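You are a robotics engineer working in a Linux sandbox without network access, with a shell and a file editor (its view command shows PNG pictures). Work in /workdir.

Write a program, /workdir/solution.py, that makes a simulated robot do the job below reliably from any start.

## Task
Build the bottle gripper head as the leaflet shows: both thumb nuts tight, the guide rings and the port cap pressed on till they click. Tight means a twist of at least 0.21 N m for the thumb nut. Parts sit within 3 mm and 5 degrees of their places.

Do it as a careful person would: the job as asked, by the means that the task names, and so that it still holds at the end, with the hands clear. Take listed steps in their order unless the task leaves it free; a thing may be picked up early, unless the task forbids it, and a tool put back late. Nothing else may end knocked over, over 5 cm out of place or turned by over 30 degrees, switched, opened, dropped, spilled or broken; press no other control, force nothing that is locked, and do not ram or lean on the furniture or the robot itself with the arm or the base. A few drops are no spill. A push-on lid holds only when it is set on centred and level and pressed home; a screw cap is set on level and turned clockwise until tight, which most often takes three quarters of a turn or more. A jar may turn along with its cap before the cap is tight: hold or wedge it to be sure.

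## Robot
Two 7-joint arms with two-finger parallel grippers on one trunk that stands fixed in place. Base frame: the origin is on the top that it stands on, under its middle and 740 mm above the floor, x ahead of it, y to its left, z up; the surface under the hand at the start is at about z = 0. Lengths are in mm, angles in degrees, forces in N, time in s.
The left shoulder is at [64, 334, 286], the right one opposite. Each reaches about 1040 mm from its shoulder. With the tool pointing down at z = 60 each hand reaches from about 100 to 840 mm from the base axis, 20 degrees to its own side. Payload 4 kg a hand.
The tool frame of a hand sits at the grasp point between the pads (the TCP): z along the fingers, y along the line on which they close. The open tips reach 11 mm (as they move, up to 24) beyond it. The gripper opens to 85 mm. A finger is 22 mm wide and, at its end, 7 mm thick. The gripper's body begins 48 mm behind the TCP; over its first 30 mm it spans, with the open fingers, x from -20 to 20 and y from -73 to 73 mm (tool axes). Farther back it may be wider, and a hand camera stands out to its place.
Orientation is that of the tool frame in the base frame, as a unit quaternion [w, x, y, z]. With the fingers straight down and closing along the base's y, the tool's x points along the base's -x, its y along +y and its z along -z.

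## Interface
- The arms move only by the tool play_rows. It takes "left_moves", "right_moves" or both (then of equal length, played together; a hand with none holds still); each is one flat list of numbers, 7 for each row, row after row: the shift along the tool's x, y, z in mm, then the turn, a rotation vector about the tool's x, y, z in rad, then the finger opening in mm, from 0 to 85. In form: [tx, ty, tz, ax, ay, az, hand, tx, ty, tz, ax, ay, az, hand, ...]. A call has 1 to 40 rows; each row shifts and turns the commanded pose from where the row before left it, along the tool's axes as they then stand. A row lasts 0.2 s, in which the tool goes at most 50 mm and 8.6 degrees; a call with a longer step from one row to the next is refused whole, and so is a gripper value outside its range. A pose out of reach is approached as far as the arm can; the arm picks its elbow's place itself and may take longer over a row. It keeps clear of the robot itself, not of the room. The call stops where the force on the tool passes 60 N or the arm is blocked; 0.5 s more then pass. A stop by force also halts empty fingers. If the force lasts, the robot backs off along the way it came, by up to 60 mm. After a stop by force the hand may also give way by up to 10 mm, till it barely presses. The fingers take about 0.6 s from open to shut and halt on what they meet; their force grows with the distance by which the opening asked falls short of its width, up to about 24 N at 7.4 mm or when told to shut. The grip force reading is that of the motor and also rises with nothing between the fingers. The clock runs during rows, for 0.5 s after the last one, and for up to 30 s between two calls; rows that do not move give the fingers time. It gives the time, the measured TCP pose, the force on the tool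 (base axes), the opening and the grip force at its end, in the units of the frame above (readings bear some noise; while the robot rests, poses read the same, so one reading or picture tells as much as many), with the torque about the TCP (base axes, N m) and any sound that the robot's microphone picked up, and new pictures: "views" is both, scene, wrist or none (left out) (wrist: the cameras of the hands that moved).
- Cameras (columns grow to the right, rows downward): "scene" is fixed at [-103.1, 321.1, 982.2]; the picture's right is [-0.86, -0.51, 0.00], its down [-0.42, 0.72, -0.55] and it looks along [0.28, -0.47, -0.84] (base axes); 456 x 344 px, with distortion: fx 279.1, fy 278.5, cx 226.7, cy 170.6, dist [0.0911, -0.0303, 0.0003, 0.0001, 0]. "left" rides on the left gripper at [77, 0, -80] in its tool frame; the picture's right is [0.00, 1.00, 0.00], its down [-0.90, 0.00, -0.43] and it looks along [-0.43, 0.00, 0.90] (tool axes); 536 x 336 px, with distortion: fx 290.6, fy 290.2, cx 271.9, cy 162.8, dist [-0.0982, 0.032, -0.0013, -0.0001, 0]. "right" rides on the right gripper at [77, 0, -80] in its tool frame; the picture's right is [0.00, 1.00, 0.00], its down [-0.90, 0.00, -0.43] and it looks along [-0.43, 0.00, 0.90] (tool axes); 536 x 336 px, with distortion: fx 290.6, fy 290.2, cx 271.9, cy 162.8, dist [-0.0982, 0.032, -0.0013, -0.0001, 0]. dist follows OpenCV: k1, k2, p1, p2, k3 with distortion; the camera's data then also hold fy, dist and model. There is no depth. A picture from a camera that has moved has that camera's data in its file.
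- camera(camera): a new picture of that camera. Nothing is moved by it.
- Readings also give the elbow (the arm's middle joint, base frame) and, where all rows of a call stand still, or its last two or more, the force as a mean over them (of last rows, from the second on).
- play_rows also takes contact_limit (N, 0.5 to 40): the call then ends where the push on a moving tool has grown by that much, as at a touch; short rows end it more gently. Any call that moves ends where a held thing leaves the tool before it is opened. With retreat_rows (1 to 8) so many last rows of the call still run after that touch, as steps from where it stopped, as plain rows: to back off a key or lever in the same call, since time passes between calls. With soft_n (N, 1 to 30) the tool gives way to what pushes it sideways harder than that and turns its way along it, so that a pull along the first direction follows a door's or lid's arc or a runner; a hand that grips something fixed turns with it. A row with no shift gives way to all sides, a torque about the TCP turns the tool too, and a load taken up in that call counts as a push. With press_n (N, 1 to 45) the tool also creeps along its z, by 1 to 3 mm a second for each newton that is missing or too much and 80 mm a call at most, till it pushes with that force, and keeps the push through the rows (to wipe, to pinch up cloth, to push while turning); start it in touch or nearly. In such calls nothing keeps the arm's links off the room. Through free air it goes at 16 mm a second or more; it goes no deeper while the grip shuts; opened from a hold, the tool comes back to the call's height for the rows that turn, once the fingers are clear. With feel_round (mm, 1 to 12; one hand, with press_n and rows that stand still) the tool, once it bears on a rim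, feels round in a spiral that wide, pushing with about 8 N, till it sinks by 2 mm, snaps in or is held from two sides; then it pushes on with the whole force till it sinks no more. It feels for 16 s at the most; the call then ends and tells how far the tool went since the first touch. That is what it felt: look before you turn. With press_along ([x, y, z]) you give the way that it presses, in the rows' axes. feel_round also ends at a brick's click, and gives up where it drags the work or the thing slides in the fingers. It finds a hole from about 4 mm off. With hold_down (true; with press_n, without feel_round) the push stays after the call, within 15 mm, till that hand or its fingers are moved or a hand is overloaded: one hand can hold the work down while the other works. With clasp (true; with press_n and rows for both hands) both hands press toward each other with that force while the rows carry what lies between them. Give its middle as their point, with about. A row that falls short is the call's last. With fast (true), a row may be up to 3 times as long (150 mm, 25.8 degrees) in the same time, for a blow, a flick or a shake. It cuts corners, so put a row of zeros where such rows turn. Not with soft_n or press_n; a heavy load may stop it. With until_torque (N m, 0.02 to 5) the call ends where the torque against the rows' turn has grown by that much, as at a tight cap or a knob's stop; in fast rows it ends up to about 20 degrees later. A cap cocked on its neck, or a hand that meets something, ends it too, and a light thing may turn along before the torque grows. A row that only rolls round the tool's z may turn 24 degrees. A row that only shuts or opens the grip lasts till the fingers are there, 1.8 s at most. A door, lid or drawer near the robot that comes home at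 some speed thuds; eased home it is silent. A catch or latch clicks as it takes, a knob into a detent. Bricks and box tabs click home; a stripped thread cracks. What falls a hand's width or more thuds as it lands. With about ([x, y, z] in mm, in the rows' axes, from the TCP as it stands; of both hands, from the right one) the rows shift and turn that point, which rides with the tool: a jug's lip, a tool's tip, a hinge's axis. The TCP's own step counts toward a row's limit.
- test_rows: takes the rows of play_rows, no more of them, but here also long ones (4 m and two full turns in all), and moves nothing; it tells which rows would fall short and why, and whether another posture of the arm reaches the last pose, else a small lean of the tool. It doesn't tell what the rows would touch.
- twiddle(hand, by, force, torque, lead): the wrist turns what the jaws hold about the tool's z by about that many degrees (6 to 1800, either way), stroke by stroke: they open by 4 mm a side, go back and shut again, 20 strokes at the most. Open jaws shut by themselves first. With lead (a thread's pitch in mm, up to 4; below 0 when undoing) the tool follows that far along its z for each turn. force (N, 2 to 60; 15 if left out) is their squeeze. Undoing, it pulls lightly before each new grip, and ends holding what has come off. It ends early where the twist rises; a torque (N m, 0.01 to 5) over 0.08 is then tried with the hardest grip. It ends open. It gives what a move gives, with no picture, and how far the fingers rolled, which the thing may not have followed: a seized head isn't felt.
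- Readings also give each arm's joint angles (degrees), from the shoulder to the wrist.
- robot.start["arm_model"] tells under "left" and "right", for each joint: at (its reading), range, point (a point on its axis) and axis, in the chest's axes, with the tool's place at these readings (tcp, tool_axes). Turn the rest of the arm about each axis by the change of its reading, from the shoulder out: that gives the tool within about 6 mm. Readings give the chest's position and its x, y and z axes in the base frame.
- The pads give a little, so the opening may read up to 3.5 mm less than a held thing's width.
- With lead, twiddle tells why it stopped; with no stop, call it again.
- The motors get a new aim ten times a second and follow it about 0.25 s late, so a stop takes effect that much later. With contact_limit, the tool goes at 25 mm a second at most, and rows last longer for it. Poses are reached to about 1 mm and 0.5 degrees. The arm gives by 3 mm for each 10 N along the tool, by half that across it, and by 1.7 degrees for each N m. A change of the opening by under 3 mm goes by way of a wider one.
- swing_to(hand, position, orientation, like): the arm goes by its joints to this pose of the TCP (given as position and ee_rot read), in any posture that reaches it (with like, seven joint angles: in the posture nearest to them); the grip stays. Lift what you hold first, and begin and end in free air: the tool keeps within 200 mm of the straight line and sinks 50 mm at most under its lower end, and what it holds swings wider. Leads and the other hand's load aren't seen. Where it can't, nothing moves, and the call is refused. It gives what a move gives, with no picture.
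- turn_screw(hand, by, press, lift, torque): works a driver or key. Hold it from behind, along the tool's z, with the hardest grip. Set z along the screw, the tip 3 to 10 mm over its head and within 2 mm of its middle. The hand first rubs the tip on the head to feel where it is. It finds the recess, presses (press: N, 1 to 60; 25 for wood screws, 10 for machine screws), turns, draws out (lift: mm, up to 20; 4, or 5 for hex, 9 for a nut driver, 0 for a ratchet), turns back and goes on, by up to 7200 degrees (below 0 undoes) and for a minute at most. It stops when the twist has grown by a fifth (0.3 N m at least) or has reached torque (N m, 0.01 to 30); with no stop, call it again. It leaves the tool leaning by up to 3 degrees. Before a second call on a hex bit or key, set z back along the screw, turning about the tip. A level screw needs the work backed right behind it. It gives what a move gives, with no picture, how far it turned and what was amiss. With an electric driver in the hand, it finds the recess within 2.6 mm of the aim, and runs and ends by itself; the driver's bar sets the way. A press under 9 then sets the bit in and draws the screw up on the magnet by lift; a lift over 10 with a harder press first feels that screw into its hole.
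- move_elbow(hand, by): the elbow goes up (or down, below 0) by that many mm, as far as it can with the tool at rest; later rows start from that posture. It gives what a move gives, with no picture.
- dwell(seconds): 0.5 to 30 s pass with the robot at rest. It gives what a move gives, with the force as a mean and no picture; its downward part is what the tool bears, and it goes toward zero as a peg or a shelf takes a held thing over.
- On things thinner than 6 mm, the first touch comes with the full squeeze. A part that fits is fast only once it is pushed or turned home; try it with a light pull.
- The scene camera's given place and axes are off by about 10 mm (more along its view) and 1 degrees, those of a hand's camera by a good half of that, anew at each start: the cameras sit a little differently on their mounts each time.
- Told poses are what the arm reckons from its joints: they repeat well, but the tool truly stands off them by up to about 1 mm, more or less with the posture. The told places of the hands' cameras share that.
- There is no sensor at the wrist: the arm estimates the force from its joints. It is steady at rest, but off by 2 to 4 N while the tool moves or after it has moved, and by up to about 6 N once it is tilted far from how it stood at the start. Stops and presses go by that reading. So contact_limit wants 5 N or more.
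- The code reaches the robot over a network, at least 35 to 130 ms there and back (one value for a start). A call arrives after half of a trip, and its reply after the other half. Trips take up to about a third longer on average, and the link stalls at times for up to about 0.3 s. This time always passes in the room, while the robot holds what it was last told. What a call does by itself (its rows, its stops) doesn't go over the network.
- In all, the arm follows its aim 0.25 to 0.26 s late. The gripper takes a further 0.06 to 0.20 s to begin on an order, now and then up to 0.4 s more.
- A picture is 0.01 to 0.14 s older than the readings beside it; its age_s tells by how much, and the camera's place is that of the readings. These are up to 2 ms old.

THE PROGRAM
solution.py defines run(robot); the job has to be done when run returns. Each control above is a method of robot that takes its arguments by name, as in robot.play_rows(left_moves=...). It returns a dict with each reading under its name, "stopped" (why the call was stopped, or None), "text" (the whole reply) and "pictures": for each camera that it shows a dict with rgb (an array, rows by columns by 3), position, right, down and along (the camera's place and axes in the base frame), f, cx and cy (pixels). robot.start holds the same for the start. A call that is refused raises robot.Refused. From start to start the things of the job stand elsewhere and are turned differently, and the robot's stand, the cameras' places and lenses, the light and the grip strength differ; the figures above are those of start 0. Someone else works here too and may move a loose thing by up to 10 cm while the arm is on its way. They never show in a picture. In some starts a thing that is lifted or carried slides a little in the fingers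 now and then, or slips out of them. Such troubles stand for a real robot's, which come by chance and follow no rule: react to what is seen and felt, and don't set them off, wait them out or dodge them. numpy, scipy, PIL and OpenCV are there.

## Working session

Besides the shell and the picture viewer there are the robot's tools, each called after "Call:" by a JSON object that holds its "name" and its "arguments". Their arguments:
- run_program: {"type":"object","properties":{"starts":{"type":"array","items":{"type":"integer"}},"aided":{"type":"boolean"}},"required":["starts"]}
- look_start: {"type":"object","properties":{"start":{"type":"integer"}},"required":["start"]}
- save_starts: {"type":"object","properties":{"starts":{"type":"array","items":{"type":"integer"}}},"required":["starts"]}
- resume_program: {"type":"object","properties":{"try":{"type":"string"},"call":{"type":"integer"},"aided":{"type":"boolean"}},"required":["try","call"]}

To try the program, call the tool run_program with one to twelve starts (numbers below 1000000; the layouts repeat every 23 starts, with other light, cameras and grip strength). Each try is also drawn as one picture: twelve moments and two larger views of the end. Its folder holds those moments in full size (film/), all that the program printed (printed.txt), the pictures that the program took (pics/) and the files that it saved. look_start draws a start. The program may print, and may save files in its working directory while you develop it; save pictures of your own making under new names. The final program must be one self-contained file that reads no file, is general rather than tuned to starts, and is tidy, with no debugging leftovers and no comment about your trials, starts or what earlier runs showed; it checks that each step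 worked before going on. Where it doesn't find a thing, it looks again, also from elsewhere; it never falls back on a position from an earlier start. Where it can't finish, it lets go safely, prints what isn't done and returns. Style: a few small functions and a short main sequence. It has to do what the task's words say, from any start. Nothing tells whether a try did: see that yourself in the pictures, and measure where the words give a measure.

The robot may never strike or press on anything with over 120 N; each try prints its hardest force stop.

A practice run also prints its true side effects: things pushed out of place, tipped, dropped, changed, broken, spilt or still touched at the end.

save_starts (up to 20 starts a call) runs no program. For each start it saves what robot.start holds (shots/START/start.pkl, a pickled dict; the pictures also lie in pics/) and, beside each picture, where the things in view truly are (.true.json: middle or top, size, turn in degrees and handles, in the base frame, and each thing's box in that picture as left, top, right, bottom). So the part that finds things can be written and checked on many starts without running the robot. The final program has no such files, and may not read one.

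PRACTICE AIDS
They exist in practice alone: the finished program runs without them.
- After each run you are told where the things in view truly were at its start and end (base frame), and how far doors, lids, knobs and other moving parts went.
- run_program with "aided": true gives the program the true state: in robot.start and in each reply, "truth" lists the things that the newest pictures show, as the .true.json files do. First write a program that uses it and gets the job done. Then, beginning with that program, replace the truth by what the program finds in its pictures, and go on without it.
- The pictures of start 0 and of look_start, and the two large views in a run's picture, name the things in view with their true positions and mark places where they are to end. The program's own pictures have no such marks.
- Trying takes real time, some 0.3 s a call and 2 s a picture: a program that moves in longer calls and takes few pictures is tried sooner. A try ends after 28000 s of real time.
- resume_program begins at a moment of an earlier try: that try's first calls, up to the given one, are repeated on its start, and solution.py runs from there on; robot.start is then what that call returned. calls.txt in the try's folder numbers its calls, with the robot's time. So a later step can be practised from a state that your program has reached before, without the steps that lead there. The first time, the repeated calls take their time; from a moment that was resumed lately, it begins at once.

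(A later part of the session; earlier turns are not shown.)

```bash
cd /workdir && wc -l dev/p*.py && cat dev/p0_head.py dev/p1_shapes.py
```

```text
   52 dev/p0_head.py
  171 dev/p1_shapes.py
  152 dev/p2_vision.py
   59 dev/p3_find.py
  117 dev/p4_detect.py
  135 dev/p5_arm.py
   86 dev/p6_scene.py
  453 dev/p7_job.py
   47 dev/plib.py
   16 dev/probe1.py
   30 dev/probe2.py
   18 dev/probe3.py
 1336 total
"""Builds the bottle gripper head: buffer rings, bells, clamp plate, thumb nuts, liners, guide rings, port cap.

The hand cameras survey the table. Each part is then looked at from close by, gripped, and put on the manifold,
which is measured again before every fitting. Lengths are in mm and angles in degrees.
"""
import contextlib
import copy
import itertools

import cv2
import numpy as np
from scipy.optimize import least_squares
from scipy.spatial.transform import Rotation

UP = np.array([0.0, 0.0, 1.0])
RANDOM = np.random.default_rng(0)


class Trouble(Exception):
    """A step did not go as it should, and may be tried again. `lost` is a part that went missing, as last known."""

    def __init__(self, text, lost=None):
        super().__init__(text)
        self.lost = lost


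class DeadEnd(Exception):
    """The job cannot go on."""


def unit(v):
    return v / (np.linalg.norm(v, axis=-1, keepdims=True) + 1e-9)


def turn(axes, *angles):
    """Rotation matrices for (arrays of) angles about the named axes."""
    angles = np.stack(np.broadcast_arrays(*angles), -1)
    matrices = Rotation.from_euler(axes, angles.reshape(-1, len(axes)), degrees=True).as_matrix()
    return matrices.reshape(*angles.shape[:-1], 3, 3)


def angle_between(R, Q):
    return np.degrees(Rotation.from_matrix(np.swapaxes(R, -1, -2) @ Q).magnitude())


def wrap(angle):
    return (angle + 180.0) % 360.0 - 180.0


def circle(radius, z=0.0, count=24):
    a = np.linspace(0, 2 * np.pi, count, endpoint=False)
    return np.c_[radius * np.cos(a), radius * np.sin(a), np.full(count, z)]


# ---------------------------------------------------------------- shapes

class Shape:
    """Solids of revolution about z (profile, x, y), boxes (low, high) and edge lines, in a thing's own frame."""

    def __init__(self, lathes=(), boxes=(), lines=()):
        self.lathes = [(np.array(profile, float), x, y) for profile, x, y in lathes]
        self.boxes = [np.array(box, float) for box in boxes]
        self.drums = [(x, y, r0, z0, r1, z1) for profile, x, y in self.lathes
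                      for (r0, z0), (r1, z1) in zip(profile, profile[1:]) if z1 > z0]
        self.hulls = [np.array(list(itertools.product(*box.T))) for box in self.boxes]
        self.lines = [np.array(line, float) for line in lines]
        self.lines += [corners[[i, i + bit]] for corners in self.hulls
                       for i in range(8) for bit in (1, 2, 4) if not i & bit]
        self.hulls += [np.vstack([circle(r0, z0), circle(r1, z1)]) + [x, y, 0] for x, y, r0, z0, r1, z1 in self.drums]

    def plus(self, other, at):
        """This shape with another one set into it."""
        lathes = [(profile + [0, at[2]], x + at[0], y + at[1]) for profile, x, y in other.lathes]
        return Shape(self.lathes + lathes, self.boxes + [box + at for box in other.boxes])

    def amid(self, other, at):
        """This shape as it shows when it is set into another one."""
        shape, whole = copy.copy(self), other.plus(self, at)
        shape.contains = lambda points: whole.contains(points + at)
        return shape

    def contains(self, points):
        """Where two solids overlap, one is a hole in the other."""
        inside = np.zeros(points.shape[:-1], bool)
        for low, high in self.boxes:
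            inside ^= np.all((points > low + 0.1) & (points < high - 0.1), -1)
        for profile, x, y in self.lathes:
            r, z = np.hypot(points[..., 0] - x, points[..., 1] - y), points[..., 2]
            near = r < profile[:, 0].max()
            r, z = r[near], z[near]
            for (r0, z0), (r1, z1) in zip(profile, np.roll(profile, 1, 0)):
                if z0 != z1:
                    inside[near] ^= ((z0 > z) != (z1 > z)) & (r < r0 + (z - z0) * (r1 - r0) / (z1 - z0) - 0.15)
        return inside

    def distance(self, points):
        """Distance to the shape with its hollows filled; a lower bound from 80 mm on."""
        corners, points = np.vstack(self.hulls), np.moveaxis(points, -1, 0).copy()
        distance = np.max([np.maximum(c.min() - v, v - c.max()) for c, v in zip(corners.T, points)], 0)
        near = x, y, z = points[:, distance < 80]
        gaps = [np.maximum(low[:, None] - near, near - high[:, None]) for low, high in self.boxes]
        gaps += [np.array([np.hypot(x - x0, y - y0) - max(r0, r1), np.maximum(z0 - z, z - z1)])
                 for x0, y0, r0, z0, r1, z1 in self.drums]
        distance[distance < 80] = np.min([np.linalg.norm(np.maximum(g, 0), axis=0) + np.minimum(g.max(0), 0) for g in gaps], 0)
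        return distance

    def edges(self, eye):
        """Points on the edges and outlines that show from `eye`, and the edges' directions there."""
        points, along, lines = [], [], list(self.lines)
        for profile, x, y in self.lathes:
            for r, z in profile[profile[:, 0] > 0]:
                rim = circle(r, z, int(10 + 1.2 * r))
                points.append(rim + [x, y, 0])
                along.append(np.cross(UP, rim) / r)
        for x, y, r0, z0, r1, z1 in self.drums:
            away = np.hypot(eye[0] - x, eye[1] - y)
            if abs(r0 - r1) < 1.5 and r0 < away:
                for a in np.arctan2(eye[1] - y, eye[0] - x) + np.array([1, -1]) * np.arccos(r0 / away):
                    lines.append(np.array([[x + r * np.cos(a), y + r * np.sin(a), z] for r, z in ((r0, z0), (r1, z1))]))
        for a, b in lines:
            count = int(np.clip(np.linalg.norm(b - a) / 4, 2, 30))
            points.append(np.linspace(a, b, 2 * count + 1)[1::2])
            along.append(np.tile(unit(b - a), (count, 1)))
        points, along = np.vstack(points), np.vstack(along)
        steps = np.r_[1:10:1.0, 10:60:2.5, 60:150:6.0][:, None, None]
        free = ~self.contains(points + steps * unit(eye - points)).any(0)
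        return points[free], along[free]


class Thing:
    """A shape at a pose. `kind` is set for the parts."""

    def __init__(self, shape, p, R=np.eye(3), kind=None):
        self.shape, self.p, self.R, self.kind = shape, np.array(p, float), R, kind

    def world(self, points):
        return np.asarray(points, float) @ self.R.T + self.p

    def local(self, points):
        return (points - self.p) @ self.R

    def distance(self, points):
        return self.shape.distance(self.local(points))

    def stands(self):
        return self.R[2, 2] > 0.5

    def middle(self):
        return self.world([0, 0, self.kind.height / 2])

    def hulls(self):
        return [self.world(hull) for hull in self.shape.hulls]

    def at(self, p, R):
        return Thing(self.shape, p, R, self.kind)

    def within(self, frame):
        return self.at(frame.local(self.p), frame.R.T @ self.R)

    def out_of(self, frame):
        return self.at(frame.world(self.p), frame.R @ self.R)


class Kind:
    """A sort of part. It is gripped across `width` with the finger tips `grip` above its foot. On the manifold it
    goes to `places`, meets its counterpart at the height `entry` and sits at `seat`; the fingers bring it to within
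    `short` of that."""

    def __init__(self, name, colour, shape, width, grip, places, entry, seat, short=0.0, clicks=False):
        self.name, self.colour, self.shape, self.width, self.grip = name, colour, shape, width, grip
        self.seats = [np.array([x, y, seat]) for x, y in places]
        self.entry, self.short, self.clicks = entry, short, clicks
        self.radius, _, self.height = np.vstack(shape.hulls).max(0)
        if shape.boxes:
            self.spins, self.skin = np.array([0, 180]), np.mgrid[-165:166:22, -29:30:29, 0:7:6].reshape(3, -1).T
        else:
            self.spins = np.arange(0, 360, 10)
            self.skin = np.vstack([circle(self.radius, z, 10) for z in (0, self.height / 2, self.height)])

    def at(self, p, R=np.eye(3)):
        return Thing(self.shape, p, R, self)

    def lying(self, p, yaw):
        """A round part on its side over the spot p. A bell leans from its flange down to its rim."""
        foot = p + self.radius * UP - turn('z', yaw)[:, 0] * self.height / 2
        return self.at(foot, turn('ZY', yaw, 95 if self is BELL else 90))


def post(radius, low, high, x=0.0, y=0.0):
    return [(0, low), (radius, low), (radius, high), (0, high)], x, y


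def lathe(*profile):
    return Shape([(profile, 0, 0)])


NIPPLES, STUDS, PORT = [(0, 0), (-82.5, 0), (82.5, 0)], [(-147, 0), (147, 0)], (0, -62)
RING = Kind('buffer ring', 'red', lathe((6.5, 0), (19.6, 0), (19.6, 8), (6.5, 8)), 39, 1.5, NIPPLES, 66.5, 45)
BELL = Kind('gripper bell', 'black',
            lathe((6.5, 0), (27.5, 0), (27.5, 6), (22.2, 6), (22.2, 70), (19.5, 70), (19.5, 18), (6.5, 18)),
            44, 42, NIPPLES, 66.5, 53)
PLATE = Kind('clamp plate', 'blue',
             Shape([post(23, 0.1, 5.9, *at) for at in NIPPLES] + [post(4.5, 0.1, 5.9, *at) for at in STUDS],
                   [[(-165, -29, 0), (165, 29, 6)]]), 58, 0.7, [(0, 0)], 123, 59.5, short=11)
NUT = Kind('thumb nut', 'amber', lathe((4, 0), (9.5, 0), (9.5, 13), (14, 13), (14, 28), (4, 28)),
           28, 14, STUDS, 77.3, 65.5, short=8)
LINER = Kind('rubber liner', 'amber', lathe((15, 0), (18.2, 0), (18.2, 51), (15, 51)),
             37, 37, NIPPLES, 123, 71.5, short=18)
GUIDE = Kind('guide ring', 'white', lathe((22.3, 0), (27.2, 0), (27.2, 20), (23.3, 20), (15.7, 12), (15.7, 9), (22.3, 9)),
             54, 7, NIPPLES, 123, 115, clicks=True)
CAP = Kind('port cap', 'green', lathe((0, 0), (11, 0), (11, 24), (0, 24)), 22, 10, [PORT], 46, 34, clicks=True)
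ROUND_KINDS = RING, BELL, NUT, LINER, GUIDE, CAP
TIPPY_KINDS = BELL, NUT, LINER, CAP

MANIFOLD = Shape(
    [post(6, 45, 66.5, *at) for at in NIPPLES] + [post(6, 34, 46, *PORT)]
    + [([(0, 45), (9, 45), (9, 59.5), (3.8, 59.5), (3.8, 77.3), (0, 77.3)], *at) for at in STUDS],
    [[(-166.8, -30, 21), (166.8, 30, 45)], [(-15.3, -77, 20), (15.3, -30, 34)]]
    + [[(x - 11.7, y, 0), (x + 11.7, y + 22, 4)] for x in (-125, 125) for y in (-54, 32)])
LEAFLET_FACE = Shape(lines=[[(-210, 0, 1), (210, 0, 1)]] + [[(x, 0, 1), (x, 150, 260)] for x in (-210, 210)])
LEAFLET = Shape(boxes=[[(-212, 0.577 * z - 2, z), (212, 195, z + 18)] for z in range(0, 270, 18)])
CAMERA_MAST = Shape([post(50, 0, 60), post(30, 60, 80), post(20, 102, 118, -80)]
                    + [post(25, z, z + 45, 17 - z / 4) for z in range(100, 800, 45)], [[(-120, -30, 80), (70, 30, 102)]])
```

```bash
cd /workdir && cat dev/p5_arm.py dev/p6_scene.py
```

```text
# ---------------------------------------------------------------- the arms

UPPER_ARM, FOREARM, WRIST = 421.0, 314.0, 310.0
JOINT_LOW = np.array([-172, -122, -172, 14, -172, -114, -170])
JOINT_HIGH = np.array([172, 122, 172, 143.5, 172, 114, 170])


def facing(heading, pitch=0.0, roll=0.0):
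    """Tool axes with the fingers down. The camera looks toward `heading`; the fingers lean that way by `pitch`."""
    return turn('ZYX', heading, -pitch, roll) * [-1, 1, -1]


def hand_spheres(width):
    """The hand at this opening, as spheres (x, y, z, radius) in the tool frame."""
    h, t = width / 2, tip_reach(width)
    half = [(x, h + 3.5, t - 3.5, 3.5) for x in (-7.5, 0, 7.5)]
    half += [(x, h + 7, t - z, 7.5) for x in (-5, 5) for z in (12, 23, 34)]
    half += [(x, y, z, 10.5) for x in (-9.5, 9.5)
             for y, z in ((h + 6, t - 47), (h + 23, t - 52), (58, -58 - width / 3), (10, -59))]
    half += [(0, 30, -80, 24), (58, 22, -152, 33)]
    middle = [(-40, 0, -103, 27), (50, 0, -100, 22), (80, 0, -100, 26), (0, 0, -112, 42)]
    middle += [(0, 0, -z, 48) for z in (150, 200, 255, 310)]
    return np.array(half + [(x, -y, z, r) for x, y, z, r in half] + middle)


class Arm:
    """One arm. A `stance` is a tool pose around the shoulder: the wrist's azimuth and distance, the TCP's height,
    and the tool's heading (from that azimuth), pitch and roll. Moves between stances keep the joints in range."""

    def __init__(self, robot, side):
        self.robot, self.side, self.sign = robot, side, 1 if side == 'left' else -1
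        self.shoulder = np.array([60.0, 330.0 * self.sign, 286.0])
        self.trunk = Thing(Shape([post(62, 0, 340, 60, 330 * self.sign), post(75, 0, 800, 60, -330 * self.sign)]), [0, 0, 0])
        self.camera, self.opening, self.width, self.held, self.clicked = Camera(), 85.0, 85.0, None, False
        self.read(robot.start)

    def read(self, reply):
        w, x, y, z = reply[self.side + '_ee_rot']
        self.hand = Thing(None, reply[self.side + '_position'], Rotation.from_quat([x, y, z, w]).as_matrix())
        before, self.width = self.width, reply[self.side + '_grip_width']
        self.clicked |= 'snap' in reply.get('text', '')
        if self.held and self.width < before - 8:
            lost, self.held = self.held.out_of(self.hand), None
            raise Trouble(f'a {lost.kind.name} slipped out of the fingers', lost)

    def call(self, control, **arguments):
        try:
            self.read(control(**arguments))
        except self.robot.Refused as refusal:
            raise Trouble(f'a move was refused ({refusal})') from refusal

    def posture(self, p, R):
        """For tool poses: the joint angles with the elbow up, and points along the arm."""
        wrist = p - WRIST * R[:, :, 2]
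        x, y, z = (wrist - self.shoulder).T
        cosine = (x * x + y * y + z * z - UPPER_ARM ** 2 - FOREARM ** 2) / (2 * UPPER_ARM * FOREARM)
        bend = np.arccos(np.clip(cosine, -1, 1))
        lean = np.arctan2(np.hypot(x, y), z) - np.arctan2(FOREARM * np.sin(bend), UPPER_ARM + FOREARM * np.cos(bend))
        azimuth, lean, bend = np.degrees([np.arctan2(y, x), lean, bend])
        a, b, c = Rotation.from_matrix(turn('YZ', -lean - bend, -azimuth) @ R).as_euler('ZYZ', degrees=True).T
        flip = np.abs(a) > 90
        joints = np.c_[-azimuth, lean, 0 * lean, bend, wrap(a + 180 * flip), np.where(flip, -b, b), wrap(c + 180 * ~flip)]
        elbow = self.shoulder + UPPER_ARM * turn('ZY', azimuth, lean)[:, :, 2]
        links = [elbow + share * (end - elbow) for end in (wrist, self.shoulder) for share in (0.1, 0.4, 0.7)]
        return joints * [self.sign, 1, 1, 1, self.sign, 1, self.sign], np.stack(links, 1)

    def stance(self, p, R):
        x, y, _ = p - WRIST * R[:, 2] - self.shoulder
        heading, nose, roll = Rotation.from_matrix(R * [-1, 1, -1]).as_euler('ZYX', degrees=True)
        azimuth = np.degrees(np.arctan2(y, x))
        return np.array([azimuth, np.hypot(x, y), p[2], (heading - azimuth) % 360, -nose, roll])

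    def pose(self, stances):
        azimuth, reach, z, heading, pitch, roll = np.transpose(stances)
        R = facing(azimuth + heading, pitch, roll)
        p = self.shoulder + turn('z', azimuth)[..., 0] * reach[..., None] + WRIST * R[..., 2]
        p[..., 2] = z
        return p, R

    def mirrored(self, azimuth, reach, z, heading, pitch):
        """This arm's version of a stance of the left arm."""
        return np.array([azimuth * self.sign, reach, z, heading * self.sign % 360, pitch, 0.0])

    def course(self, stances):
        """The stances, one a row, that lead from the present pose through the given ones."""
        rows = [self.stance(self.hand.p, self.hand.R)]
        for stance in stances:
            p, R = self.pose(np.linspace(rows[-1], stance, 11))
            steps = max(np.linalg.norm(np.diff(p, axis=0), axis=1).max() / 44, angle_between(R[:-1], R[1:]).max() / 7.8)
            rows.extend(np.linspace(rows[-1], stance, int(np.ceil(10 * steps - 1e-3)) + 1)[1:])
        return np.array(rows)

    def play(self, places=(), axes=(), rest=0, start=None, **options):
        """Moves the tool through these poses, one a row, and then rests for some rows."""
        rows, (p, R) = [], start or (self.hand.p, self.hand.R)
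        for q, Q in zip(places, axes):
            rows.append([*(q - p) @ R, *Rotation.from_matrix(R.T @ Q).as_rotvec(), self.opening])
            p, R = q, Q
        rows += rest * [[0, 0, 0, 0, 0, 0, self.opening]]
        self.call(self.robot.play_rows, **{self.side + '_moves': np.ravel(rows).tolist()}, **options)

    def line(self, p, R=None, step=40.0, **options):
        """Moves the tool straight to a pose. Returns how far from it the tool ended."""
        start, turning = self.hand, Rotation.from_matrix(self.hand.R.T @ (self.hand.R if R is None else R))
        count = np.clip(np.ceil(max(np.linalg.norm(p - start.p) / step, np.degrees(turning.magnitude()) / 8)), 1, 40)
        shares = np.arange(1, count + 1)[:, None] / count
        self.play(start.p + shares * (p - start.p), start.R @ Rotation.from_rotvec(shares * turning.as_rotvec()).as_matrix(),
                  **options)
        return np.linalg.norm(p - self.hand.p)

    def follow(self, stances):
        """Moves through these stances. An arm that falls short has wound itself up, and is straightened out."""
        rows = self.course(stances)[1:]
        for first in range(0, len(rows), 40):
            p, R = self.pose(rows[first:first + 40])
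            self.play(p, R)
            if np.linalg.norm(p[-1] - self.hand.p) > 3 and self.line(p[-1], R[-1]) > 5 or angle_between(R[-1], self.hand.R) > 3:
                self.line(self.hand.p + max(340 - self.hand.p[2], 0) * UP)
                self.swing(self.stance(self.hand.p, self.hand.R))
                raise Trouble(f'the {self.side} arm fell short of its way')

    def swing(self, stance):
        p, R = self.pose(stance)
        x, y, z, w = Rotation.from_matrix(R).as_quat().tolist()
        like = self.posture(p[None], R[None])[0][0].tolist()
        self.call(self.robot.swing_to, hand=self.side, position=p.tolist(), orientation=[w, x, y, z], like=like)

    def set_fingers(self, opening):
        self.held, self.opening = None, float(opening)
        self.play(rest=3)

    def picture(self):
        return View(self.robot.camera(camera=self.side)['pictures'][self.side], self.camera, self.hand, self.width)


# ---------------------------------------------------------------- what is where, and what is safe

class Scene:
    """The manifold with what is fitted on it, the loose parts, the fixed things, and how high unknown things may
    stand on each patch of the table."""

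    PATCHES = np.moveaxis(np.mgrid[-400:1100:10, -1100:1100:10, 0:1][..., 0], 0, -1).astype(float)

    def __init__(self):
        self.head, self.loose, self.fixed = None, [], [Thing(CAMERA_MAST, [0, 0, 0])]
        self.clutter = np.full(self.PATCHES.shape[:2], 80.0)
        self.fallen = []

    def carve(self, view):
        """Whatever lies in front of bare table is free."""
        for z in (0, 20, 40, 60):
            free = view.read('table', self.PATCHES + z * UP)
            self.clutter[free] = np.minimum(self.clutter[free], z)

    def clutter_at(self, points):
        cells = np.round((points[..., :2] - self.PATCHES[0, 0, :2]) / 10).astype(int)
        return self.clutter[tuple(np.clip(cells[..., i], 0, self.clutter.shape[i] - 1) for i in (0, 1))]

    def stock(self, kind):
        return [part for part in self.loose if part.kind is kind]

    def note(self, views, count, **region):
        """Brings the loose round parts up to date with these views. Kinds that have fallen may lie on their side."""
        views = [view.without(self.fixed + [self.head]) for view in views]
        sorts = [(kind, False) for kind in ROUND_KINDS] + [(kind, True) for kind in TIPPY_KINDS if kind in self.fallen]
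        hits = [hit for kind, lying in sorts for hit in find_parts(views, kind, count, lying, **region) if hit[1] > 0.55]
        hits += [(part, 0.7) for part in self.loose if part.kind is not PLATE and min(likeness(part, view) for view in views) >= 0]
        self.loose = self.stock(PLATE)
        for part, _ in sorted(hits, key=lambda hit: -hit[1]):
            if all(thing.distance(part.middle()[None]) > 0.4 * part.kind.radius * (thing.kind is not PLATE)
                   for thing in self.loose + [self.head]):
                self.loose.append(part)
                self.clutter[part.distance(self.PATCHES + part.middle()[2] * UP) < 8] = 0

    def note_plate(self, views):
        plate, share = find_plate(views)
        if share > 0.4:
            self.loose = [part for part in self.loose if part.kind is not PLATE] + [plate]

    def risk(self, arm, p, R, opening, load=None, without=None, scale=4.0):
        """For tool poses: a measure of how near the arm and its load come to anything, and the joints to their
        ends. Infinite on contact."""
        hand = hand_spheres(opening)
        spheres = np.vstack([hand, np.pad(load.world(load.kind.skin), ((0, 0), (0, 1)))]) if load else hand
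        centres, radii = p[:, None] + spheres[:, :3] @ np.swapaxes(R, 1, 2), spheres[:, 3]
        joints, links = arm.posture(p, R)
        near = [part for part in self.loose if part is not without
                and np.linalg.norm(p - part.p, axis=1).min() < part.kind.radius + 260]
        gaps = np.c_[np.min([thing.distance(centres) for thing in [self.head, arm.trunk, *self.fixed, *near]], 0) - radii,
                     np.min([thing.distance(links) for thing in self.fixed], 0) - 50]
        lowest, slack = centres[..., 2] - radii, np.minimum(joints - JOINT_LOW, JOINT_HIGH - joints)
        risk = (np.exp(-np.maximum(gaps, 0) / scale).sum(1) + 2 * np.exp(-np.maximum(slack, 0) / 4).sum(1)
                + np.maximum(self.clutter_at(centres) - lowest, 0)[:, :len(hand)].sum(1) / 100
                + (joints[:, 4] / 70) ** 2 + (joints[:, 6] / 150) ** 6)
        return np.where((gaps.min(1) > 0.3) & (lowest.min(1) > 0.3) & (slack.min(1) > 0), risk, np.inf)

    def route(self, arm, p, R):
        """Stances that take the tool safely to a pose: up, around the shoulder, and down."""
        ends, least, best = np.array([arm.stance(arm.hand.p, arm.hand.R), arm.stance(p, R)]), np.inf, None
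        for detour in (0, 1, 1, 2, 2):
            routes = []
            for lift, z, reach, upright in itertools.product((0, 185), (190, 250, 320, 400), (0, 240, 320, 430, 560), (0, 1)):
                raised, vias = ends.copy(), ends * [1, 1, 1, 1, 1 - upright, 1]
                raised[:, 2] = np.maximum(ends[:, 2], lift)
                vias[:, 1], vias[:, 2] = reach or ends[:, 1], np.maximum(ends[:, 2], z)
                routes.append([raised[0], *vias + detour * RANDOM.normal(0, [10, 20, 0, 25, 8, 0], (2, 6)), raised[1], ends[1]])
            for stances in sorted(routes, key=lambda route: np.abs(np.diff([ends[0], *route], axis=0) / [6, 44, 44, 8, 8, 8]).max(1).sum()):
                rows = arm.course(stances)
                if len(rows) > least:
                    break
                places, axes = arm.pose(np.linspace(rows, np.vstack([rows[1:], ends[1]]), 4)[1:].reshape(-1, 6))
                risks = self.risk(arm, places, axes, arm.width, arm.held, scale=7)
                rising = (np.hypot(*(places - arm.hand.p)[:, :2].T) < 10) & (places[:, 2] >= arm.hand.p[2])
                cost = len(rows) + np.where(rising, np.minimum(risks, 100), risks).sum()
                if cost < least:
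                    least, best = cost, stances
            if best:
                return best
        raise Trouble(f'the {arm.side} arm has no free way')
```

```bash
cd /workdir && cat dev/p7_job.py
```

```text
# ---------------------------------------------------------------- choosing grips

MARGIN, HOVER = 10.0, 70.0
BRUSH = 1.7  # the finger tips go this much lower for the thin plate, so that they brush the table
THREAD_PITCH = 1.25
SLIDES = (0, 0), (50, 0), (-50, 0), (0, 22), (0, -22)


def grips(part, plain):
    """Ways to hold a part, as (cost, the part in the tool frame). The plain ones are central and lean little. A part
    on its side is held aslant, so that the hand can swing it upright."""
    kind, found = part.kind, []
    pitches = (0, 7, -7, 14, -14, 22, -22) * bool(part.stands()) + (33, -33, 45, -45) * (not plain)
    offsets = {PLATE: [(41, 0), (-41, 0)], GUIDE: [(7.5, 0), (-7.5, 0), (0, 19.2), (0, -19.2)]}.get(kind, [(7.5, 0), (-7.5, 0)])
    for pitch in pitches:
        R, lean = facing(0, pitch).T, np.radians(pitch)
        height = max(kind.grip - kind.width / 2 * abs(part.R[2, 1]), 1.2 - max(part.p[2], 0)) + 11 * abs(np.sin(lean))
        shifts = [(np.clip(pitch / 2, -5, 5), 0)] + offsets * (not plain) if part.stands() else [(0, 0)]
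        for extra, (x, y) in enumerate(shifts):
            if kind is PLATE or height - x * np.tan(lean) < kind.height - 4:
                tips = tip_reach(kind.width - 2 * abs(y)) * UP
                cost = (pitch / (8 if kind is PLATE else 20)) ** 2 if part.stands() else (60 - abs(pitch)) / 5
                found.append((cost + min(extra, 1), kind.at(tips - R @ [x, y, height], R)))
    return found


def grip_width(grip):
    """The opening of a grip: across the part, or, off its middle, across its wall."""
    return grip.kind.width - 2 * abs(grip.p[1])


def levelled(part):
    """A part's pose; the plate's without its roll."""
    if part.kind is not PLATE:
        return part
    yaw, nose, _ = Rotation.from_matrix(part.R).as_euler('ZYX', degrees=True)
    return part.at(part.p, turn('ZY', yaw, nose))


def above(spot):
    """Where a part is brought before it is lowered onto a spot: the fingers may reach below the plate."""
    return spot.at(spot.p + 12 * UP * (spot.kind is PLATE), spot.R)


def hand_poses(grip, goal, spins):
    """The tool poses that have a gripped part at `goal`, spun about its axis by each of `spins`."""
    R = goal.R @ turn('z', spins) @ grip.R.T
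    return goal.p - R @ grip.p, R


def best_way(scene, arm, p, R, rise, slides, *fingers, **things):
    """For each tool pose: the cost of getting between it and the open, and the sideways slide that this begins
    with. `slides` are the choices, along the tool's x and y."""
    slides = np.array([unit(R @ [x, y, 0] * [1, 1, 0]) * np.hypot(x, y) + 3 * UP * bool(x or y) for x, y in slides])
    home = (arm.shoulder - p) * [1, 1, 0]
    home *= np.maximum(1 - 330 / np.linalg.norm(home, axis=1, keepdims=True), 0)
    offsets = np.array([0.3 * slides + UP] + [slides + z * UP for z in (1, 12, 28, rise / 2, rise)]
                       + [slides + (rise + 100) * UP + share * home for share in (0.3, 0.6)])
    risks = scene.risk(arm, (p + offsets).reshape(-1, 3), np.tile(R, (offsets[..., 0, 0].size, 1, 1)), *fingers, **things)
    risks = risks.reshape(offsets.shape[:-1])
    costs = risks[:-2].mean(0) + np.minimum(risks[-2:].sum(0), 4) + 3 * (np.arange(len(slides)) > 0)[:, None]
    return costs.min(0), slides[costs.argmin(0), np.arange(len(p))]


# ---------------------------------------------------------------- the job

SURVEY = [(-25, 400, 470, 180, -45), (-55, 400, 480, 180, -15), (-45, 420, 420, 255, 0), (-20, 380, 450, 180, -15),
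          (-10, 400, 430, 95, 0), (25, 330, 480, 180, -20), (65, 380, 470, 180, -8), (100, 330, 450, 130, -5)]


class Job:
    """One arm works at a time; the other waits, turned outward."""

    def __init__(self, robot):
        self.arms, self.scene, self.views = [Arm(robot, 'left'), Arm(robot, 'right')], Scene(), []
        self.busy, self.whim, self.hunches = self.arms[1], 0.0, []

    def survey(self):
        """Looks over the table with both hands, and again from other stances until the manifold shows."""
        for nudge in (0, 12, -12):
            stops = np.array(SURVEY) + [nudge, 0, 0, 0, 0]
            for arm in self.arms:
                arm.line(arm.hand.p + [-20, 0, max(370 - arm.hand.p[2], 0)])
            left, right = self.arms
            right.swing(right.mirrored(*stops[-1]))
            left.swing(left.mirrored(*stops[0]))
            self.scene, self.views = Scene(), []
            self.take_in(np.vstack([self.sweep(left, stops), self.sweep(right, stops[::-1])]))
            if self.scene.head:
                return
        raise DeadEnd('the manifold was not found')

    def sweep(self, arm, stops):
        """Takes a picture at each stop and corrects the camera by them. Returns the details that they share."""
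        for stop in stops:
            with contextlib.suppress(Trouble):
                arm.follow([arm.mirrored(*stop)])
            self.views.append(arm.picture())
        return calibrate(self.views[-len(stops):])

    def take_in(self, details):
        scene = self.scene
        scene.fixed += filter(None, [find_leaflet(self.views, details)])
        views = [view.without(scene.fixed) for view in self.views]
        head, share = find_manifold(views)
        if share > 0.3:
            scene.head = head
            scene.note_plate(views)
            for view in views:
                scene.carve(view)
            scene.note(self.views, 8)

    def travel(self, arm, p, R):
        if self.busy is not arm:
            self.park()
            self.busy = arm
        arm.follow(self.scene.route(arm, p, R))

    def park(self):
        self.travel(self.busy, *self.busy.pose(self.busy.mirrored(90, 360, 400, 180, 0)))

    def look(self, arm):
        self.views.append(arm.picture())
        self.scene.carve(self.views[-1])
        return self.views[-1]

    def look_at(self, spot):
        """Looks at a spot from a direction that is safe, clear, new and otherwise left to chance."""
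        scene, R = self.scene, facing(*np.mgrid[0:360:20, -25:30:15].reshape(2, -1))
        sights = R @ [0.3, 0, -0.95] * np.linspace(30, 330, 16)[:, None, None] + spot
        hidden = np.min([thing.distance(sights) for thing in scene.fixed + scene.loose + [scene.head]], (0, 1)) < 5
        stale = np.linalg.norm(sights[-1] - self.views[-1].eye, axis=1) < 130
        p = sights[-1] - R @ [77, 0, -80]
        costs = np.array([scene.risk(arm, p, R, 85) + (arm is not self.busy) for arm in self.arms])
        costs += 4 * hidden + 3 * stale + 2 * RANDOM.random(len(p))
        side, i = np.unravel_index(costs.argmin(), costs.shape)
        if np.isinf(costs.min()):
            raise Trouble('a spot cannot be looked at')
        if self.arms[side].opening < 85:
            self.arms[side].set_fingers(85)
        self.travel(self.arms[side], p[i], R[i])
        return self.look(self.arms[side])

    def search(self, kind, spots, looks=1):
        """Looks at one spot after another until there is one more part of this kind. Tells whether there is."""
        scene, known = self.scene, len(self.scene.stock(kind))
        for spot in spots:
            with contextlib.suppress(Trouble):
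                views = [self.look_at(spot * [1, 1, 0]) for _ in range(looks)]
                scene.note(views, 4, middle=spot[:2], half=(300, 300))
                if kind is PLATE:
                    scene.note_plate(views)
            if len(scene.stock(kind)) > known:
                return True
        return False

    def find(self, kind):
        """Searches for a part: where one went missing or half showed, under the plate, and all over the table."""
        scene = self.scene
        views = [view.without(scene.fixed + scene.loose + [scene.head]) for view in self.views[:2 * len(SURVEY)]]
        faint = [] if kind is PLATE else sorted(find_parts(views, kind, 8), key=lambda hit: -hit[1])
        if self.search(kind, self.hunches[-2:] + [part.p for part, _ in faint if scene.clutter_at(part.p) > 0][:2]):
            return
        for plate in scene.stock(PLATE):
            self.move(*self.plan([plate], None, 0))
            if self.search(kind, plate.world([[0, 0, 0], [-120, 0, 0], [120, 0, 0]])):
                return
        spots = np.mgrid[-100:700:250, -750:751:250, 0:1].reshape(3, -1).T
        if not self.search(kind, 2 * sorted(spots, key=lambda spot: np.linalg.norm(spot - scene.head.p))):
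            raise DeadEnd(f'no {kind.name} was found within reach')

    def best_pose(self, arm, grip, goal, rise, taken=None, sliding=False):
        """The safest way for an arm to put a gripped part at `goal`, or to take it (`taken`) from there. Returns the
        cost, the tool's pose, and the slides on the way in and on the way out."""
        p, R = hand_poses(grip, goal, grip.kind.spins)
        slides, width = SLIDES if sliding else SLIDES[:1], grip_width(grip)
        cost, way_in = best_way(self.scene, arm, p, R, rise, slides[:3], width + MARGIN, without=taken)
        way_out = way_in
        if taken:
            leaving, way_out = best_way(self.scene, arm, p, R, rise, slides, width, grip, without=taken)
            cost += leaving / 4
        cost += self.whim * RANDOM.random(len(p)) + angle_between(arm.hand.R, R) / 900
        i = cost.argmin()
        return cost[i], Thing(None, p[i], R[i]), way_in[i], way_out[i]

    def costs(self, choices, *goal):
        """For each arm and grip, the cost of its best pose."""
        return np.array([[cost / 2 + self.best_pose(arm, grip, *goal)[0] + 0.2 * (arm is not self.busy)
                          for cost, grip in choices] for arm in self.arms])

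    def free_spots(self, part, goal):
        """A few places on bare table, between a part and its goal, where the part has room."""
        scene, kind, chosen = self.scene, part.kind, []
        spots = [kind.at([x, y, 0], turn('z', yaw)) for x in range(160, 561, 40)
                 for y in range(-400, 401, 40) for yaw in ((0, 45, 90, 135) if kind is PLATE else (0,))]
        skins = np.array([spot.world(kind.skin) for spot in spots])
        room = np.min([thing.distance(skins) for thing in scene.fixed + scene.loose + [scene.head]], 0).min(1)
        bare = np.all([scene.clutter_at(skins + shift).max(1) == 0 for shift in [0, *circle(15, 0, 4)]], 0)
        ranks = [np.linalg.norm(spot.p - (part.p + goal.p) / 2) - 6 * min(gap, 50) for spot, gap in zip(spots, room)]
        for i in np.argsort(ranks):
            if bare[i] and room[i] > 12 and all(np.linalg.norm(spots[i].p - other.p) > 110 for other in chosen):
                chosen.append(spots[i])
        return chosen[:5]

    def plan(self, parts, goal, rise):
        """The next move toward having one of these parts at `goal`: (part, arm, grip, spot). With a spot, the part
        is to be set down there: for another grip, or because it is in the way. Without a goal, it is only moved aside."""
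        options = []
        for plain, relay in ((True, False), (False, False), (False, True)):
            if min((option[0] for option in options), default=np.inf) < 3 + 2 * relay:
                break
            for part in parts:
                choices, ways = grips(part, plain), []
                taking = self.costs(choices, levelled(part), HOVER, part, not plain)
                if np.isfinite(taking.min()) and relay:
                    again = grips(part.kind.at([0, 0, 0]), plain)
                    onward = self.costs(again, goal, rise) if goal else 0
                    ways = [(taking + self.costs(choices, above(spot), HOVER, part) + 2
                             + (self.costs(again, spot, HOVER, part) + onward).min(), spot)
                            for spot in self.free_spots(part, goal or part)]
                elif np.isfinite(taking.min()) and goal and part.R[2, 2] > np.cos(np.radians(6)):
                    ways = [(taking + self.costs(choices, goal, rise), None)]
                for costs, spot in ways:
                    arm, choice = np.unravel_index(costs.argmin(), costs.shape)
                    options.append((costs.min(), part, self.arms[arm], choices[choice][1], spot))
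        cost, *move = min(options, key=lambda option: option[0], default=[np.inf])
        if np.isfinite(cost):
            return move
        in_the_way = [other for other in self.scene.loose
                      if goal and other not in parts and other.distance(np.array([part.middle() for part in parts])).min() < 60]
        if in_the_way:
            return self.plan(in_the_way, None, 0)
        raise Trouble(f'a {parts[0].kind.name} cannot be gripped where it is', parts[0])

    def confirm(self, arm, part):
        """Looks at a part from close by and returns it as it is seen there."""
        scene, kind, view = self.scene, part.kind, self.look(arm)
        scene.loose.remove(part)
        scene.note([view], 3, middle=part.p[:2], half=(150, 150))
        same = [other for other in scene.stock(kind) if np.linalg.norm(other.middle() - part.middle()) < kind.radius]
        if any(other.stands() != part.stands() for other in same):
            raise Trouble(f'a {kind.name} is not the way up that it seemed')
        scene.loose = [other for other in scene.loose if other not in same]
        if kind is PLATE:
            seen, share = fit_plate(part, [view], [1.5, 1.5, 0.5, 1, 0.3, 0.5])
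        else:
            seen, share = fit_round(part, [view], 1.5)
            share = max(share, likeness(seen, view) + 0.2)
        if share < 0.42:
            raise Trouble(f'a {kind.name} is no longer where it was seen', part)
        scene.loose.append(seen)
        return seen

    def pick(self, part, arm, grip):
        kind, width = part.kind, grip_width(grip)
        _, hand, way_in, way_out = self.best_pose(arm, grip, levelled(part), HOVER, part, True)
        arm.set_fingers(width + MARGIN)
        self.travel(arm, hand.p + way_in + HOVER * UP, hand.R)
        seen = self.confirm(arm, part)
        hand = hand.within(levelled(part)).out_of(levelled(seen))
        if np.isinf(self.scene.risk(arm, hand.p[None] + UP, hand.R[None], width + MARGIN, without=seen)):
            raise Trouble(f'there is no room to grip a {kind.name}')
        self.scene.loose.remove(seen)
        arm.line(hand.p + (way_in if way_in.any() else HOVER / 2 * UP), hand.R, contact_limit=10)
        if arm.line(hand.p - BRUSH * (kind is PLATE) * UP, hand.R, contact_limit=8) < 2.5:
            arm.set_fingers(0)
        if abs(arm.width - width) < 3:
            arm.held = seen.within(arm.hand)
            arm.held.p[1] = grip.p[1]
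        else:
            arm.set_fingers(width + MARGIN)
        slide = way_out if arm.held else way_in
        if slide.any():
            arm.line(hand.p + slide, hand.R, contact_limit=15)
        arm.line(hand.p + slide + HOVER * UP, hand.R, step=25)
        if not arm.held:
            raise Trouble(f'the fingers did not get a {kind.name}', seen)

    def check_grip(self, arm, view):
        """Measures how the held part sits, in case it has slid."""
        part = arm.held.out_of(arm.hand)
        seen, share = fit(part, [view], [2, 2, 2, 2, 2, 0.5 * (part.kind is PLATE)])
        if share > 0.5 and np.abs(seen.world(part.kind.skin) - part.world(part.kind.skin)).max() > 3:
            arm.held = seen.within(arm.hand)

    def set_down(self, arm, spots):
        """Sets the held part down on the safest of these spots."""
        grip = levelled(arm.held.out_of(arm.hand)).within(arm.hand)
        ways = [(*self.best_pose(arm, grip, above(spot), HOVER)[:2], spot) for spot in spots]
        cost, hand, spot = min(ways, key=lambda way: way[0], default=(np.inf, None, None))
        if np.isinf(cost):
            raise Trouble(f'there is no room to set a {grip.kind.name} down')
        self.travel(arm, hand.p + HOVER * UP, hand.R)
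        arm.line(hand.p + 8 * UP, hand.R, contact_limit=10)
        arm.line(hand.p + spot.p - above(spot).p - UP, hand.R, step=4, contact_limit=6)
        self.let_go(arm)
        self.scene.loose.append(spot)

    def empty_hand(self):
        if self.busy.held:
            part = self.busy.held.out_of(self.busy.hand)
            self.set_down(self.busy, self.free_spots(part, part))

    def let_go(self, arm):
        arm.set_fingers(arm.width + MARGIN)
        arm.line(arm.hand.p + HOVER * UP, step=25)

    def seat(self, kind, seat):
        return kind.at(self.scene.head.world(seat + kind.short * UP), self.scene.head.R)

    def measure_head(self, view):
        head, share = fit(self.scene.head, [view], [1, 1, 0, 0, 0, 0.2])
        if share > 0.3:
            self.scene.head = head

    def insert(self, arm, seat):
        kind = arm.held.kind
        gap = kind.entry - seat[2] - kind.short
        cost, hand, *_ = self.best_pose(arm, arm.held, self.seat(kind, seat), gap + 55)
        p, R = hand.p, hand.R
        if not np.isfinite(cost):
            raise Trouble(f'a {kind.name} cannot be fitted as it is held')
        looks = p + (gap + 55) * UP + np.outer([90, -90, 0] if kind is PLATE else [0], R[:, 1])
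        risks = self.scene.risk(arm, looks, np.array([R] * len(looks)), arm.width, arm.held)
        self.travel(arm, looks[np.argmin(risks + 5 * (np.arange(len(looks)) == 2))], R)
        view = arm.picture()
        self.check_grip(arm, view)
        self.measure_head(view.without([arm.held.out_of(arm.hand)]))
        places, axes = hand_poses(arm.held, self.seat(kind, seat), np.arange(0, 360, 180 if kind is PLATE else 1))
        p, R = (poses[angle_between(R, axes).argmin()] for poses in (places, axes))
        for height in (30, 4, 4):
            arm.line(p + (gap + height) * UP, R)
        arm.clicked = False
        arm.line(p - 3 * UP, R, step=4, contact_limit=8)
        down, home = (-UP @ R).tolist(), p[2] + np.clip(gap / 2, 2.5, 4)
        if arm.hand.p[2] > home:
            arm.play(rest=3, press_n=10, press_along=down, feel_round=3)
            arm.line(arm.hand.p - (arm.hand.p[2] - p[2] + 3) * UP, step=4, contact_limit=8)
        if kind.clicks and not arm.clicked:
            arm.play(rest=8, press_n=25, press_along=down)
        if arm.hand.p[2] > home or kind.clicks and not arm.clicked:
            arm.line(p + (gap + 55) * UP, R, step=20)
            raise Trouble(f'a {kind.name} did not go on')
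        self.let_go(arm)

    def strokes(self, nut):
        """The arm and the tool poses for the longest safe stroke about a nut's axis."""
        spins, options = np.arange(0, -570, -8), []
        for arm, (cost, grip) in itertools.product(self.arms, grips(nut, True)):
            p, R = hand_poses(grip, nut, spins)
            risks = np.max([self.scene.risk(arm, p + z * UP, R, NUT.width + 12) for z in (1, HOVER)], 0)
            options += [(risks[i:i + rows].max() / 2 + cost + 50 / rows + 0.2 * (arm is not self.busy), arm, grip, spins[i:i + rows])
                        for rows in (26, 18, 12, 7) for i in range(45)]
        cost, *stroke = min(options, key=lambda option: option[0])
        if not np.isfinite(cost):
            raise Trouble('there is no room to turn a thumb nut')
        return stroke

    def tighten(self, seat):
        """Screws a nut down in strokes with the hardest grip. It is tight when it holds so hard that its corners force
        the turning jaws apart, which takes about 0.3 N m."""
        nut = NUT.at(self.scene.head.world(seat + NUT.short * UP))
        arm, grip, spins = self.strokes(nut)
        p, R = hand_poses(grip, nut, spins)
        arm.set_fingers(NUT.width + 12)
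        self.travel(arm, p[0] + HOVER * UP, R[0])
        p, R = hand_poses(grip, fit_round(nut, [arm.picture()], 1)[0], spins)
        holds, travel = 0, THREAD_PITCH * (spins[0] - spins) / 360
        for sunk in np.arange(0, 2 * NUT.short, travel[-1]):
            places, widths = p - np.minimum(sunk + travel, NUT.short)[:, None] * UP, []
            if arm.line(places[0], R[0], contact_limit=8) > 3:
                break
            arm.set_fingers(0)
            stops = range(len(R) - 4 * (sunk + travel[-1] > NUT.short - 0.5), len(R) + 1)
            for first, last in zip([1, *stops], stops):
                arm.play(places[first:last], R[first:last], start=(places[first - 1], R[first - 1]))
                widths.append(arm.width)
            holds = holds + 1 if np.max(widths - np.minimum.accumulate(widths)) > 0.35 else 0
            arm.set_fingers(NUT.width + 12)
            if holds == 2:
                break
            arm.play(places[-2::-1], R[-2::-1], rest=1)
        arm.line(arm.hand.p + HOVER * UP, step=25)
        if holds < 2:
            raise Trouble('a thumb nut does not get tight')

    def inspect(self, kind, seat):
        """Checks that a part shows at its place on the manifold."""
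        head = self.scene.head
        part = Thing(kind.shape.amid(head.shape, seat), head.world(seat), head.R, kind)
        seen, share = fit(part, [self.look(self.busy)], [0.7, 0.7, 3, 0, 0, 0])

    def move(self, part, arm, grip, spot):
        self.pick(part, arm, grip)
        if spot:
            self.set_down(arm, [spot])

    def put_on(self, kind, seat):
        """Fetches a part, by way of the table if it needs another grip, and puts it on the manifold."""
        self.empty_hand()
        for _ in range(4):
            if not self.scene.stock(kind):
                self.find(kind)
            self.move(*self.plan(self.scene.stock(kind), self.seat(kind, seat), kind.entry - seat[2] - kind.short + 55))
            if self.busy.held:
                self.insert(self.busy, seat)
                return self.inspect(kind, seat + NUT.short * UP * (kind is NUT))
        raise Trouble(f'no grip on a {kind.name} suits its place')

    def screw_down(self, kind, seat):
        self.tighten(seat)
        self.inspect(kind, seat)

    def persist(self, step, kind, seat, attempts):
        """Does a step, and makes up for what goes wrong in it."""
        for attempt in range(attempts):
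            self.whim = 0.5 * attempt
            try:
                return step(kind, seat)
            except Trouble as trouble:
                print(f'Trying again: {trouble}.')
                if trouble.lost:
                    self.hunches.append(trouble.lost.p)
                    self.scene.fallen.append(trouble.lost.kind)
                    self.search(trouble.lost.kind, 2 * [trouble.lost.p], looks=2)
        raise DeadEnd(f'a {kind.name} could not be fitted')

    def mount(self, kind, seat):
        self.persist(self.put_on, kind, seat, 10)
        if kind is NUT:
            self.persist(self.screw_down, kind, seat, 3)
        self.scene.head.shape = self.scene.head.shape.plus(kind.shape, seat)

    def finish(self):
        """Lets go of what is still held and takes the hand out of the way."""
        for step in (self.empty_hand, self.empty_hand, self.park) if self.scene.head else ():
            with contextlib.suppress(Trouble):
                step()


def run(robot):
    job = Job(robot)
    steps = [(kind, seat) for kind in (RING, BELL, PLATE, NUT, LINER, GUIDE, CAP) for seat in kind.seats]
    try:
        job.survey()
        while steps:
            job.mount(*steps[0])
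            del steps[0]
    except (Trouble, DeadEnd) as trouble:
        print(f'Stopped: {trouble}. Not done:', ', '.join(kind.name for kind, _ in steps))
    job.finish()
```

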